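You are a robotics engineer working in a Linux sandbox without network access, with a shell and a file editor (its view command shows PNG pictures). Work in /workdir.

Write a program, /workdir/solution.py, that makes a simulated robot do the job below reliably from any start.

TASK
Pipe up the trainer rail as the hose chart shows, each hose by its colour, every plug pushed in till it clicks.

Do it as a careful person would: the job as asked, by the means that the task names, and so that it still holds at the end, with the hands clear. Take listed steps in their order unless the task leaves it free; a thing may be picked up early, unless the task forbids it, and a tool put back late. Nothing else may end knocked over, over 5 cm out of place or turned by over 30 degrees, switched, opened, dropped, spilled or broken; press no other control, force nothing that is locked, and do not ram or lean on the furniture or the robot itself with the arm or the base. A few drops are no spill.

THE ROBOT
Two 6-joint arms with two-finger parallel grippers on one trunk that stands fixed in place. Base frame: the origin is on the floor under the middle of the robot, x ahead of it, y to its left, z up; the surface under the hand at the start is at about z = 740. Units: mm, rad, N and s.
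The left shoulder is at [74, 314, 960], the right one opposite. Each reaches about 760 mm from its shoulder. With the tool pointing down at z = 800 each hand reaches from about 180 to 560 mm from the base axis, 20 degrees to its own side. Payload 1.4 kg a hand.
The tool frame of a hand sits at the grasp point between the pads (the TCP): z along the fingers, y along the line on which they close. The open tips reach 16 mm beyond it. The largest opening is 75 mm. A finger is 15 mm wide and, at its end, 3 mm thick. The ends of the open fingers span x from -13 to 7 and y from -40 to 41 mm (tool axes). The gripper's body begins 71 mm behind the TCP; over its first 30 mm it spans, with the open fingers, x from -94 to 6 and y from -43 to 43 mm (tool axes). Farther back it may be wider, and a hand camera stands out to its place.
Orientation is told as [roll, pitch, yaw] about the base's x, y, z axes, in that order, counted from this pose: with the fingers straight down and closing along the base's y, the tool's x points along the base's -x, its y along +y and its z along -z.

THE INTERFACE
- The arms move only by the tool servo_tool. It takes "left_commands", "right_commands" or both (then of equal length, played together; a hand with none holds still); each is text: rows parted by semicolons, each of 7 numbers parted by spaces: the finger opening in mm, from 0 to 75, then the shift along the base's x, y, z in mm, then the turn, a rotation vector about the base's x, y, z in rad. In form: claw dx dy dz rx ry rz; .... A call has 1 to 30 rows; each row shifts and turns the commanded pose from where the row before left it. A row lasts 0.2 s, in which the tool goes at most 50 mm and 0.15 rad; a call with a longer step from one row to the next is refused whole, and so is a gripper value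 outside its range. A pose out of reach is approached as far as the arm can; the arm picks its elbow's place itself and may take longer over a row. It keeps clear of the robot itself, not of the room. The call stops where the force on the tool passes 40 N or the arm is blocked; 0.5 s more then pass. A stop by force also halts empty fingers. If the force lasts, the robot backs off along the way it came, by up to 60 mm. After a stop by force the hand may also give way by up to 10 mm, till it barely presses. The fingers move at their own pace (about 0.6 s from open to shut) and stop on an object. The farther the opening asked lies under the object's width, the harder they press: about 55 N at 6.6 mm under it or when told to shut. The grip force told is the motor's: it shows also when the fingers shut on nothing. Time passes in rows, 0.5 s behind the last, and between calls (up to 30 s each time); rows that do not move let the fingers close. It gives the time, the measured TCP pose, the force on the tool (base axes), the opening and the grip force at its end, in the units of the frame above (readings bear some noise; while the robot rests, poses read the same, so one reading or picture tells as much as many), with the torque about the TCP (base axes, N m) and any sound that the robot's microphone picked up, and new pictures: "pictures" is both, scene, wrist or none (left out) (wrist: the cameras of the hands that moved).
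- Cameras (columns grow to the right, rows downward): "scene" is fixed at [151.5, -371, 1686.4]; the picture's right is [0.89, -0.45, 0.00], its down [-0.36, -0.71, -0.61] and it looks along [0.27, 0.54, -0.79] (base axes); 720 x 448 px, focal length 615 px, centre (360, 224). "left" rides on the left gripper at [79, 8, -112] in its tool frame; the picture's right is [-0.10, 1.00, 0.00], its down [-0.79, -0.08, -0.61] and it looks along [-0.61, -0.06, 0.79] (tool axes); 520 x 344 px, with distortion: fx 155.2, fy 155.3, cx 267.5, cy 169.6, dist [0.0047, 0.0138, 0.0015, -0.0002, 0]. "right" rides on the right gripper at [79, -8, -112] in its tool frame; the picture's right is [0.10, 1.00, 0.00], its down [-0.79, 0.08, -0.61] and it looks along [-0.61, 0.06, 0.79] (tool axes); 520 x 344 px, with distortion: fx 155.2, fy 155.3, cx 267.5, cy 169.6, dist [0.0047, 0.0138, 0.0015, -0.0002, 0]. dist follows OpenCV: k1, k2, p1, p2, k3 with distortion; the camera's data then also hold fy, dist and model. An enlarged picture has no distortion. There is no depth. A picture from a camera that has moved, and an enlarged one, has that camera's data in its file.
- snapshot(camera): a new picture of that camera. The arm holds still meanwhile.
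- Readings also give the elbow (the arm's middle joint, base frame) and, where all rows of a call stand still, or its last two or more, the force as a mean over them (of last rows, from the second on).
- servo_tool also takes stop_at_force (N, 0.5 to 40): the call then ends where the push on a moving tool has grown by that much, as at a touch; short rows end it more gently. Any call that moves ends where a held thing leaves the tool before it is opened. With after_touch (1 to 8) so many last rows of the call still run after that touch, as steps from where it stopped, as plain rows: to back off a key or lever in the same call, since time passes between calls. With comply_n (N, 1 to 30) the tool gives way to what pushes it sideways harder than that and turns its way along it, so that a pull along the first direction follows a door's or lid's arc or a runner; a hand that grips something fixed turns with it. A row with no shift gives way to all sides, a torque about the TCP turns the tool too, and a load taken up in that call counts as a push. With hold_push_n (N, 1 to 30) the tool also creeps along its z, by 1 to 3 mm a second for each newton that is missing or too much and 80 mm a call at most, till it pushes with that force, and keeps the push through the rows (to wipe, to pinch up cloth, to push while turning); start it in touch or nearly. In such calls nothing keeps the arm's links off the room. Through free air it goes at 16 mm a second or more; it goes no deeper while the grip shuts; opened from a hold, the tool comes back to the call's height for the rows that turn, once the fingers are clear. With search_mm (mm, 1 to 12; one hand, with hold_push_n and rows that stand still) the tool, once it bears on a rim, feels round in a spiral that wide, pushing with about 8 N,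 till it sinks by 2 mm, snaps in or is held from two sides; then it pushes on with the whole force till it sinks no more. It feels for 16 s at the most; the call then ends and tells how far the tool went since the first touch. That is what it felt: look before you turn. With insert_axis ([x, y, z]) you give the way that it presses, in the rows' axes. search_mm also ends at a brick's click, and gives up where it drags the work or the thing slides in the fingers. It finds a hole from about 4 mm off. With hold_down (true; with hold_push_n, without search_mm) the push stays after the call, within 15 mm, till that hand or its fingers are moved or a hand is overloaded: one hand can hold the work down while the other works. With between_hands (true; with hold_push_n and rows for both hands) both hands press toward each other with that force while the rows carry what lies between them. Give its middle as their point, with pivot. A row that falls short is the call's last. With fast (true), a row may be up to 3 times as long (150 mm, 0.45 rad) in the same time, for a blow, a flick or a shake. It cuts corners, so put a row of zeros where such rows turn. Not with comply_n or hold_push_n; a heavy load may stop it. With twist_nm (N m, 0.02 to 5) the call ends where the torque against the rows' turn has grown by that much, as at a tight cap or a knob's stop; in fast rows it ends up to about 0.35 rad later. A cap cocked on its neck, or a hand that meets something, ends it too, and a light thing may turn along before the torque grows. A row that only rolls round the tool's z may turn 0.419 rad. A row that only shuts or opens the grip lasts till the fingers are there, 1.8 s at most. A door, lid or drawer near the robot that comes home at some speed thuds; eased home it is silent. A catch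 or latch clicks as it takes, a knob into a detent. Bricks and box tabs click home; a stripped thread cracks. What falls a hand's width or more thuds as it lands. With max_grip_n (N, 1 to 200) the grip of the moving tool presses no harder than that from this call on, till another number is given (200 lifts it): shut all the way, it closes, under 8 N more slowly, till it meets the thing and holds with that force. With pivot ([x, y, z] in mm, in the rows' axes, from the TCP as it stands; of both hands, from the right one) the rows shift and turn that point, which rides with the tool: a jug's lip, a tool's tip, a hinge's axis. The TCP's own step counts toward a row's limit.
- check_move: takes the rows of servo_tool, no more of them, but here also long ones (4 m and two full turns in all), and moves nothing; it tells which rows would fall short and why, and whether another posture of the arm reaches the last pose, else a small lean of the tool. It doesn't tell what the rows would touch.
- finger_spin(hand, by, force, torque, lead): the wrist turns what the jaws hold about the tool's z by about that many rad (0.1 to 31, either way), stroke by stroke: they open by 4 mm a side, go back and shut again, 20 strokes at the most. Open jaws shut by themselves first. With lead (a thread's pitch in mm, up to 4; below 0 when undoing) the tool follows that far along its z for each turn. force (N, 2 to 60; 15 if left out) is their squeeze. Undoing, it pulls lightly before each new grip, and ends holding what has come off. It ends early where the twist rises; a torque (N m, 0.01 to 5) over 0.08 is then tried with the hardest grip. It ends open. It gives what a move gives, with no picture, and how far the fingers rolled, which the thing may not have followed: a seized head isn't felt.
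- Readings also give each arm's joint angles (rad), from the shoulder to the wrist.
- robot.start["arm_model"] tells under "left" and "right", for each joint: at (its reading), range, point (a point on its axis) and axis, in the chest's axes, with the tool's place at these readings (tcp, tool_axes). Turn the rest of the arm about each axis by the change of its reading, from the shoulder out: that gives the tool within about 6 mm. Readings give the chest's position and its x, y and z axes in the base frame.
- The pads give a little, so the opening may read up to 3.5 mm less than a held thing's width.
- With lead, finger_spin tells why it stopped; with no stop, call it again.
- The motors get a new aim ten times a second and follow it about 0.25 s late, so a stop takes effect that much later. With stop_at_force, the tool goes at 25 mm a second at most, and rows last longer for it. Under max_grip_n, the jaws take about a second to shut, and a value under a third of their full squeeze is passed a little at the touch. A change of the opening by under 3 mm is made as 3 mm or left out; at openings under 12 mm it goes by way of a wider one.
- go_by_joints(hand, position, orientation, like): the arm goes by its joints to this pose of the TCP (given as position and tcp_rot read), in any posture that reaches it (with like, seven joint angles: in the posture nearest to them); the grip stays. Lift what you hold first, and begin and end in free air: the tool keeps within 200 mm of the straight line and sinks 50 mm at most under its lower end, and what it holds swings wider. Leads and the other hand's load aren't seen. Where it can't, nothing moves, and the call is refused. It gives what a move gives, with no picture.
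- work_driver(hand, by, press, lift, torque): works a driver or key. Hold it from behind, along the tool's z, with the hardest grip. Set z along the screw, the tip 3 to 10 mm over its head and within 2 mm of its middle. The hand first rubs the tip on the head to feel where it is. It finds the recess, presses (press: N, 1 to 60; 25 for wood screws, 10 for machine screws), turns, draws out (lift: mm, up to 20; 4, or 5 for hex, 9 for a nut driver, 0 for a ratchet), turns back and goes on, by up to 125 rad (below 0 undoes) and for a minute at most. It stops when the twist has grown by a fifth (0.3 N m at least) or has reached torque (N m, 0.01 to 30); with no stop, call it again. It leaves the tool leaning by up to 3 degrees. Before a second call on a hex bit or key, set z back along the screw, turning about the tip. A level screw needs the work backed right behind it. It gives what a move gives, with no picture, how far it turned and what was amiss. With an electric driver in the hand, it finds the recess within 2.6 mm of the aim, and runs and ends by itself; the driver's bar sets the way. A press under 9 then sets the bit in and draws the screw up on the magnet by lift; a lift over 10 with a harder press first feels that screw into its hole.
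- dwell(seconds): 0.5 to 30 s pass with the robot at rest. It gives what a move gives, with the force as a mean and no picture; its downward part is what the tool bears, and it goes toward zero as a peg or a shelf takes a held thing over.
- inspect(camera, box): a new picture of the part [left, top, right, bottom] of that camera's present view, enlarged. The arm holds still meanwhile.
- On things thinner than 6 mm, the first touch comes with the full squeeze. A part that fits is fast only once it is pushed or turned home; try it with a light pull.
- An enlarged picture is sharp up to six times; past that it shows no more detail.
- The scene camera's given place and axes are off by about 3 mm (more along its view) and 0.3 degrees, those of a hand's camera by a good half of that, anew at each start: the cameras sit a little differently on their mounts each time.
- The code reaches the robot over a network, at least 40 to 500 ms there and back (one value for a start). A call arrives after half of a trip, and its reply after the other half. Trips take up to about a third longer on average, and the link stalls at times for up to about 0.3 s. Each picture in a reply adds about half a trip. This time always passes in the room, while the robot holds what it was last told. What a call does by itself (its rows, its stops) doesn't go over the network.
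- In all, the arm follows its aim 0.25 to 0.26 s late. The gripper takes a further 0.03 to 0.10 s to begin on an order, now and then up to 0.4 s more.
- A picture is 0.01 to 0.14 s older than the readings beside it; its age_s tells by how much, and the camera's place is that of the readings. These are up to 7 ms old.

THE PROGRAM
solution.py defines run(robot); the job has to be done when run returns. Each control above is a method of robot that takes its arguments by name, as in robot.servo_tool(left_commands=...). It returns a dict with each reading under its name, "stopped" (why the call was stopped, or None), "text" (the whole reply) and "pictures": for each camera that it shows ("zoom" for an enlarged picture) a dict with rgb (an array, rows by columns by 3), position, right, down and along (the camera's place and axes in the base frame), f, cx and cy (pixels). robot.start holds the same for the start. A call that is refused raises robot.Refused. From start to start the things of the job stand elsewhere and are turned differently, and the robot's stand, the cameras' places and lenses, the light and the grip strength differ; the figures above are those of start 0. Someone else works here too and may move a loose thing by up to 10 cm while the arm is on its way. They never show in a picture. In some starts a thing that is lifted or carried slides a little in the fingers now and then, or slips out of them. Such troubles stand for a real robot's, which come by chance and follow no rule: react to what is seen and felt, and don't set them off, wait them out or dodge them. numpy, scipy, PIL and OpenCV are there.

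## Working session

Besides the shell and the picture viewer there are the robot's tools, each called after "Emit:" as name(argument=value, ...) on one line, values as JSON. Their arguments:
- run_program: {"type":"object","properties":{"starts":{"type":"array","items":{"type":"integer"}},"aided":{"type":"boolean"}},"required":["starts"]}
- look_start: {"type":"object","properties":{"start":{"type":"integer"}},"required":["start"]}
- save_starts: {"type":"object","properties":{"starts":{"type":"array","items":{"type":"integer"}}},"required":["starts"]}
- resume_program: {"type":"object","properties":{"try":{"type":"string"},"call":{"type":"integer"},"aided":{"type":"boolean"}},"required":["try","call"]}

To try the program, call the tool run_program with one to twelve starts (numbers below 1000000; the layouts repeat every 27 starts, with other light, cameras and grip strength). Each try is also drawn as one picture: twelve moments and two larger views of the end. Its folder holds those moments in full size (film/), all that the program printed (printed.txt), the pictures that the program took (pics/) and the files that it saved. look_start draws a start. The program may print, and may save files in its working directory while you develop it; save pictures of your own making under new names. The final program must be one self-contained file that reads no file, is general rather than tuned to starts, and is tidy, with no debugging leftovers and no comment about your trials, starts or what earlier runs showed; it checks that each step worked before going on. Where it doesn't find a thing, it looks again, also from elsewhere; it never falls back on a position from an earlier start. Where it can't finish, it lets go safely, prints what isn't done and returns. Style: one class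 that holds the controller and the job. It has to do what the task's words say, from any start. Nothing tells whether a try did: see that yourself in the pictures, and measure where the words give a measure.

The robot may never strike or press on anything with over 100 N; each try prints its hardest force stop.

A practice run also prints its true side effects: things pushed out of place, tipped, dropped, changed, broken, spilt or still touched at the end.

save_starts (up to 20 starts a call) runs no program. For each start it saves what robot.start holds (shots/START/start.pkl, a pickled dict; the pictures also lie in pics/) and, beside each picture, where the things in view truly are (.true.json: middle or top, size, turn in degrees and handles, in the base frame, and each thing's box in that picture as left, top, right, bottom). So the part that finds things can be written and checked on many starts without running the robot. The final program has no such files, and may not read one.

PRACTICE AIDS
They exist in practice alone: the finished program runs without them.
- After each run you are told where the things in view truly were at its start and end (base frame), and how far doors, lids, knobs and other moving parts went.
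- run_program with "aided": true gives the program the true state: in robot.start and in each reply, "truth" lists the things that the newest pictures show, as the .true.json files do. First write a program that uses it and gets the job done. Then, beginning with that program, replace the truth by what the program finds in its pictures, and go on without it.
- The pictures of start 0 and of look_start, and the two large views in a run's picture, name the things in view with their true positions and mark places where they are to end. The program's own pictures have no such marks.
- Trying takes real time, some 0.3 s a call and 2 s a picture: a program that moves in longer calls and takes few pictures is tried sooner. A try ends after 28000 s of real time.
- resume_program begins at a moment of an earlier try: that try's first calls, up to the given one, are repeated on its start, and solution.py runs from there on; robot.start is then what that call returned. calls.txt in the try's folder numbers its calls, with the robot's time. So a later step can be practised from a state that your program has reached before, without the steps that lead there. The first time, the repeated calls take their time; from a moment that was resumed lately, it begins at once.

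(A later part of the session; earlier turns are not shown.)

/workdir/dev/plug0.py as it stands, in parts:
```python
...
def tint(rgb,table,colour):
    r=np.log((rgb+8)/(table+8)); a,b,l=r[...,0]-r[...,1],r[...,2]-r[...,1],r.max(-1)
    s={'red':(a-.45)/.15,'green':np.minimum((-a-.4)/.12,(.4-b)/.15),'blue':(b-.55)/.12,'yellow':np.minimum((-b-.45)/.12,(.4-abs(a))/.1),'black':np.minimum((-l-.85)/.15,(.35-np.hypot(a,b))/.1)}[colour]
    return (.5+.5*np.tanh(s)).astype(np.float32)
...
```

View /workdir/dev/m.png

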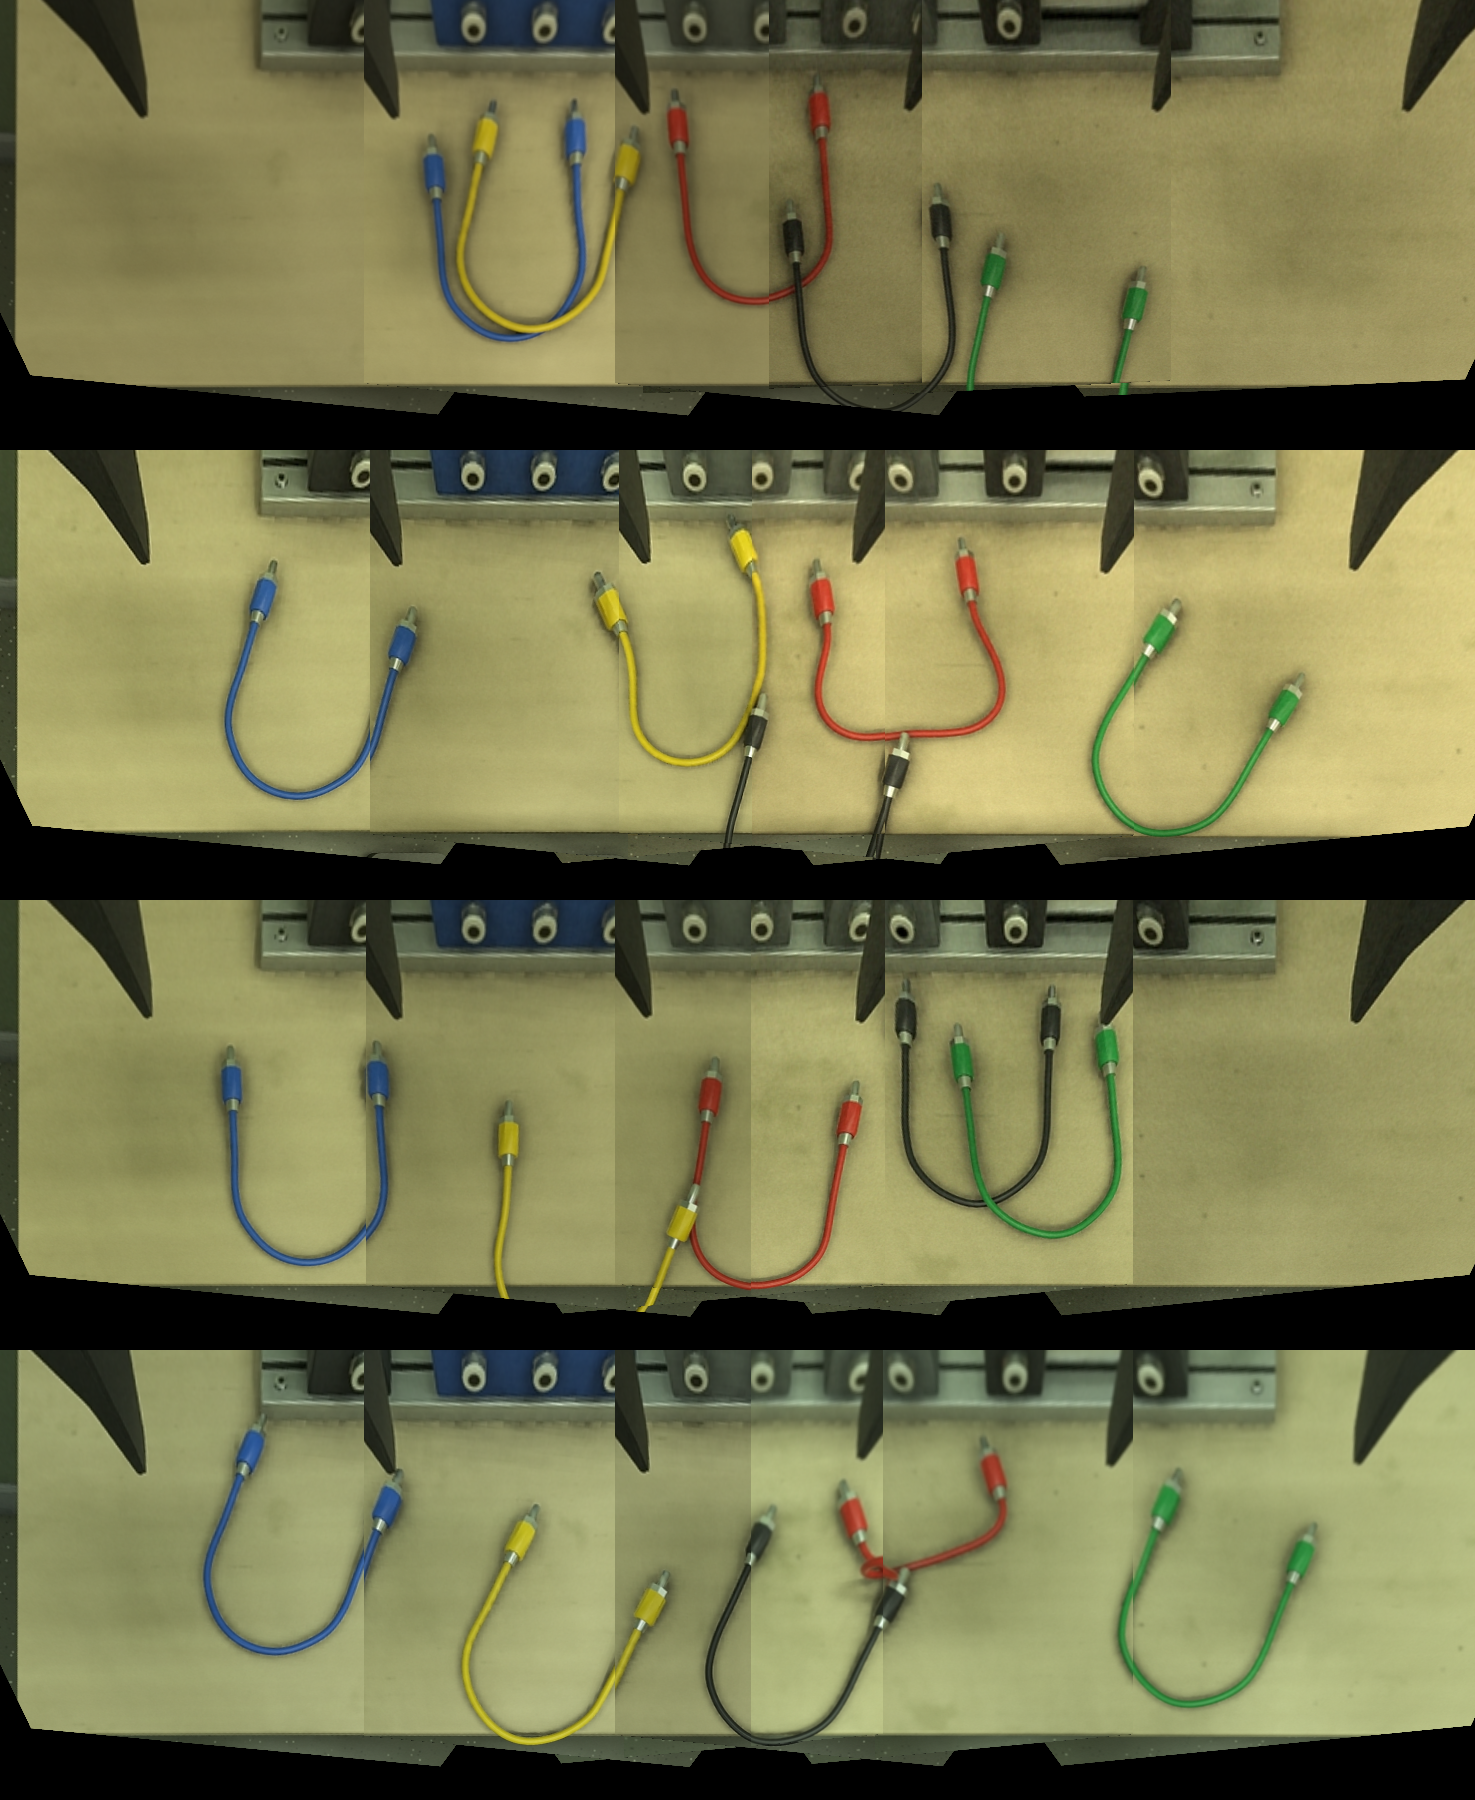

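View /workdir/dev/m2.png

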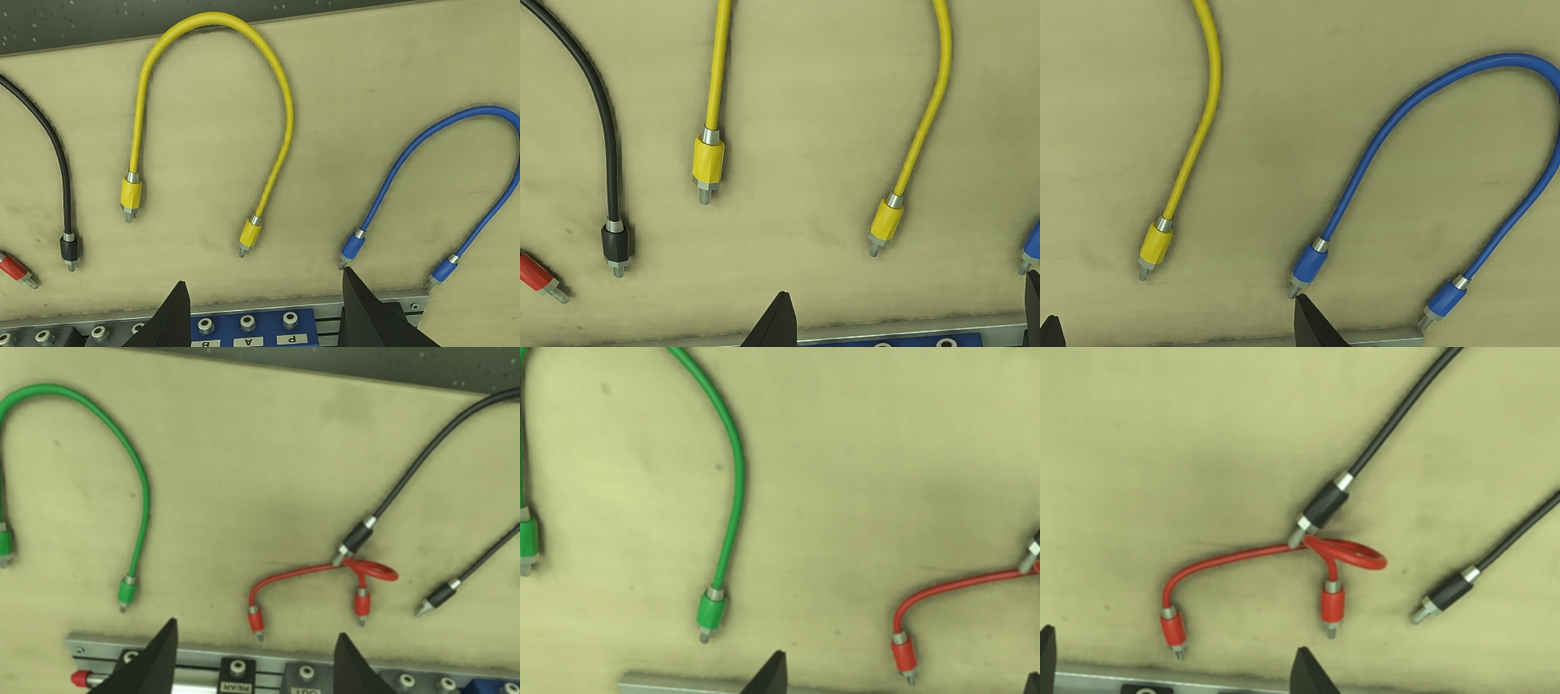

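```bash
cd /workdir/dev; cat > cs1.py <<'EOF'
import pickle,sys
from core0 import *
import plug0
T={}
for run in sys.argv[1:]:
    D=pickle.load(open('../runs/%s/views.pkl'%run,'rb'))
    V=[v for v in D['views'] if v.get('tag')=='half']
    truth=[v for v in D['views'] if 'truth' in v][0]['truth']
    print(run,len(truth))
    for col in ('red','green','blue','yellow','black'):
        S=[]
        for v in V:
            rgb=v['rgb'].astype(np.float32); soft=cv2.GaussianBlur(rgb,(0,0),.7)
            px=rgb.reshape(-1,3); l=px.mean(1); table=np.median(px[(l>np.percentile(l,50))&(l<np.percentile(l,90))],0)
            m=plug0.tint(soft,table,col)>.5; m=cv2.erode(m.astype(np.uint8),np.ones((9,9)))>0
            ys,xs=np.nonzero(m); 
            if len(ys)==0: continue
            ray=np.c_[(np.c_[xs,ys]-v['centre'])/v['f'],np.ones(len(xs))]@v['pose'][:3,:3].T; g=v['pose'][:3,3]+ray*((8-v['pose'][2,3])/ray[:,2:])
            k=(g[:,0]<-40)&(g[:,0]>-235)
            r=np.log((soft[ys[k],xs[k]]+8)/(table+8)); S.append(np.c_[r[:,0]-r[:,1],r[:,2]-r[:,1],r.max(1)])
        S=np.vstack(S); print(' ',col,len(S),np.round(np.percentile(S,[2,50,98],0).T,2).tolist())
    print('  table',table)
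EOF
python3 cs1.py 020_start0 020_start3 020_start15 020_start17
```

```text
020_start0 10
  red 2556 [[0.62, 0.85, 1.06], [-0.01, 0.12, 0.2], [-0.18, 0.01, 0.12]]
  green 6639 [[-1.13, -0.88, -0.64], [-0.48, -0.34, -0.18], [-0.46, -0.2, -0.04]]
  blue 3698 [[-0.59, -0.51, -0.32], [0.74, 0.85, 0.9], [0.02, 0.29, 0.42]]
  yellow 4954 [[0.05, 0.06, 0.08], [-1.43, -1.08, -0.66], [-0.06, 0.14, 0.26]]
  black 8138 [[-0.13, -0.09, 0.01], [-0.11, 0.08, 0.19], [-1.99, -0.92, -0.87]]
  table [143. 135.  86.]
020_start3 10
  red 3731 [[0.64, 0.91, 1.05], [-0.07, 0.06, 0.16], [-0.21, 0.01, 0.1]]
  green 3165 [[-1.08, -0.88, -0.68], [-0.48, -0.36, -0.23], [-0.41, -0.23, -0.11]]
  blue 2843 [[-0.6, -0.47, -0.32], [0.68, 0.81, 0.87], [0.05, 0.25, 0.36]]
  yellow 4238 [[0.04, 0.06, 0.07], [-1.42, -1.06, -0.61], [-0.22, 0.09, 0.22]]
  black 4442 [[-0.14, -0.08, 0.02], [-0.19, 0.07, 0.18], [-2.3, -1.17, -0.87]]
  table [224. 210. 135.]
020_start15 10
  red 6223 [[0.68, 0.9, 1.05], [-0.04, 0.08, 0.16], [-0.21, -0.0, 0.14]]
  green 4874 [[-1.12, -0.95, -0.61], [-0.47, -0.38, -0.17], [-0.45, -0.21, -0.06]]
  blue 2262 [[-0.61, -0.51, -0.37], [0.75, 0.84, 0.88], [0.04, 0.23, 0.37]]
  yellow 9415 [[0.04, 0.06, 0.08], [-1.54, -1.1, -0.64], [-0.18, 0.14, 0.23]]
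  black 1826 [[-0.22, -0.08, 0.01], [-0.17, 0.03, 0.18], [-2.4, -1.73, -0.92]]
  table [170. 168. 108.]
020_start17 10
  red 3986 [[0.67, 0.96, 1.06], [-0.07, 0.02, 0.13], [-0.47, -0.09, 0.09]]
  green 2536 [[-1.09, -0.93, -0.65], [-0.47, -0.37, -0.21], [-0.38, -0.22, -0.1]]
  blue 1454 [[-0.61, -0.48, -0.34], [0.69, 0.81, 0.87], [0.11, 0.25, 0.42]]
  yellow 5519 [[0.04, 0.06, 0.07], [-1.4, -1.01, -0.67], [-0.1, 0.11, 0.21]]
  black 2290 [[-0.14, -0.08, 0.04], [-0.18, 0.02, 0.16], [-2.27, -1.44, -0.87]]
  table [178. 185. 127.]
```

```bash
cd /workdir; python3 - <<'EOF'
import cv2,numpy as np,pickle
ims=[]
for k,(x0,y0) in ((8,(200,0)),(11,(200,0)),(1,(380,0)),(25,(180,0)),(7,(170,0)),(22,(130,0))):
    im=cv2.imread(f'shots/{k}/pics/000_scene.png')[y0:y0+250,x0:x0+300]
    ims.append(cv2.resize(np.clip((im/255.)**.6*290,0,255).astype(np.uint8),None,fx=2,fy=2,interpolation=cv2.INTER_CUBIC))
cv2.imwrite('dev/m.png',np.vstack([np.hstack(ims[:3]),np.hstack(ims[3:])]))
s=pickle.load(open('shots/0/start.pkl','rb')); a=s['arm_model']['left']
for k in a: print(k,a[k])
EOF
```

```text
at [-0.77074, 0.05917, 0.0, 1.62612, 1.4495, 1.58319, -0.76864]
range [[-2.58309, 3.01942], [-1.53589, 2.05949], [0.0, 0.0], [0.03491, 3.05433], [-1.53589, 1.53589], [0.03491, 3.10669], [-2.05949, 2.05949]]
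point [[60.0, 300.0, -40.9], [74.4, 313.9, 0.0], [74.4, 313.9, 0.0], [85.6, 324.8, 263.5], [265.1, 499.1, 295.2], [293.8, 527.0, 221.5], [265.3, 500.0, 185.9]]
axis [[0.0, 0.0, -1.0], [-0.6966, 0.7175, 0.0], [0.0, 0.0, 0.0], [-0.6966, 0.7175, 0.0], [-0.6966, 0.7175, 0.0], [0.7174, 0.6966, 0.007], [0.0036, -0.0137, 0.9999]]
slides [False, False, False, False, False, False, False]
tcp [220.9, 501.7, 55.1]
tool_axes [[-1.0, -0.002, 0.0035], [-0.002, 0.9999, 0.0137], [-0.0036, 0.0137, -0.9999]]
```

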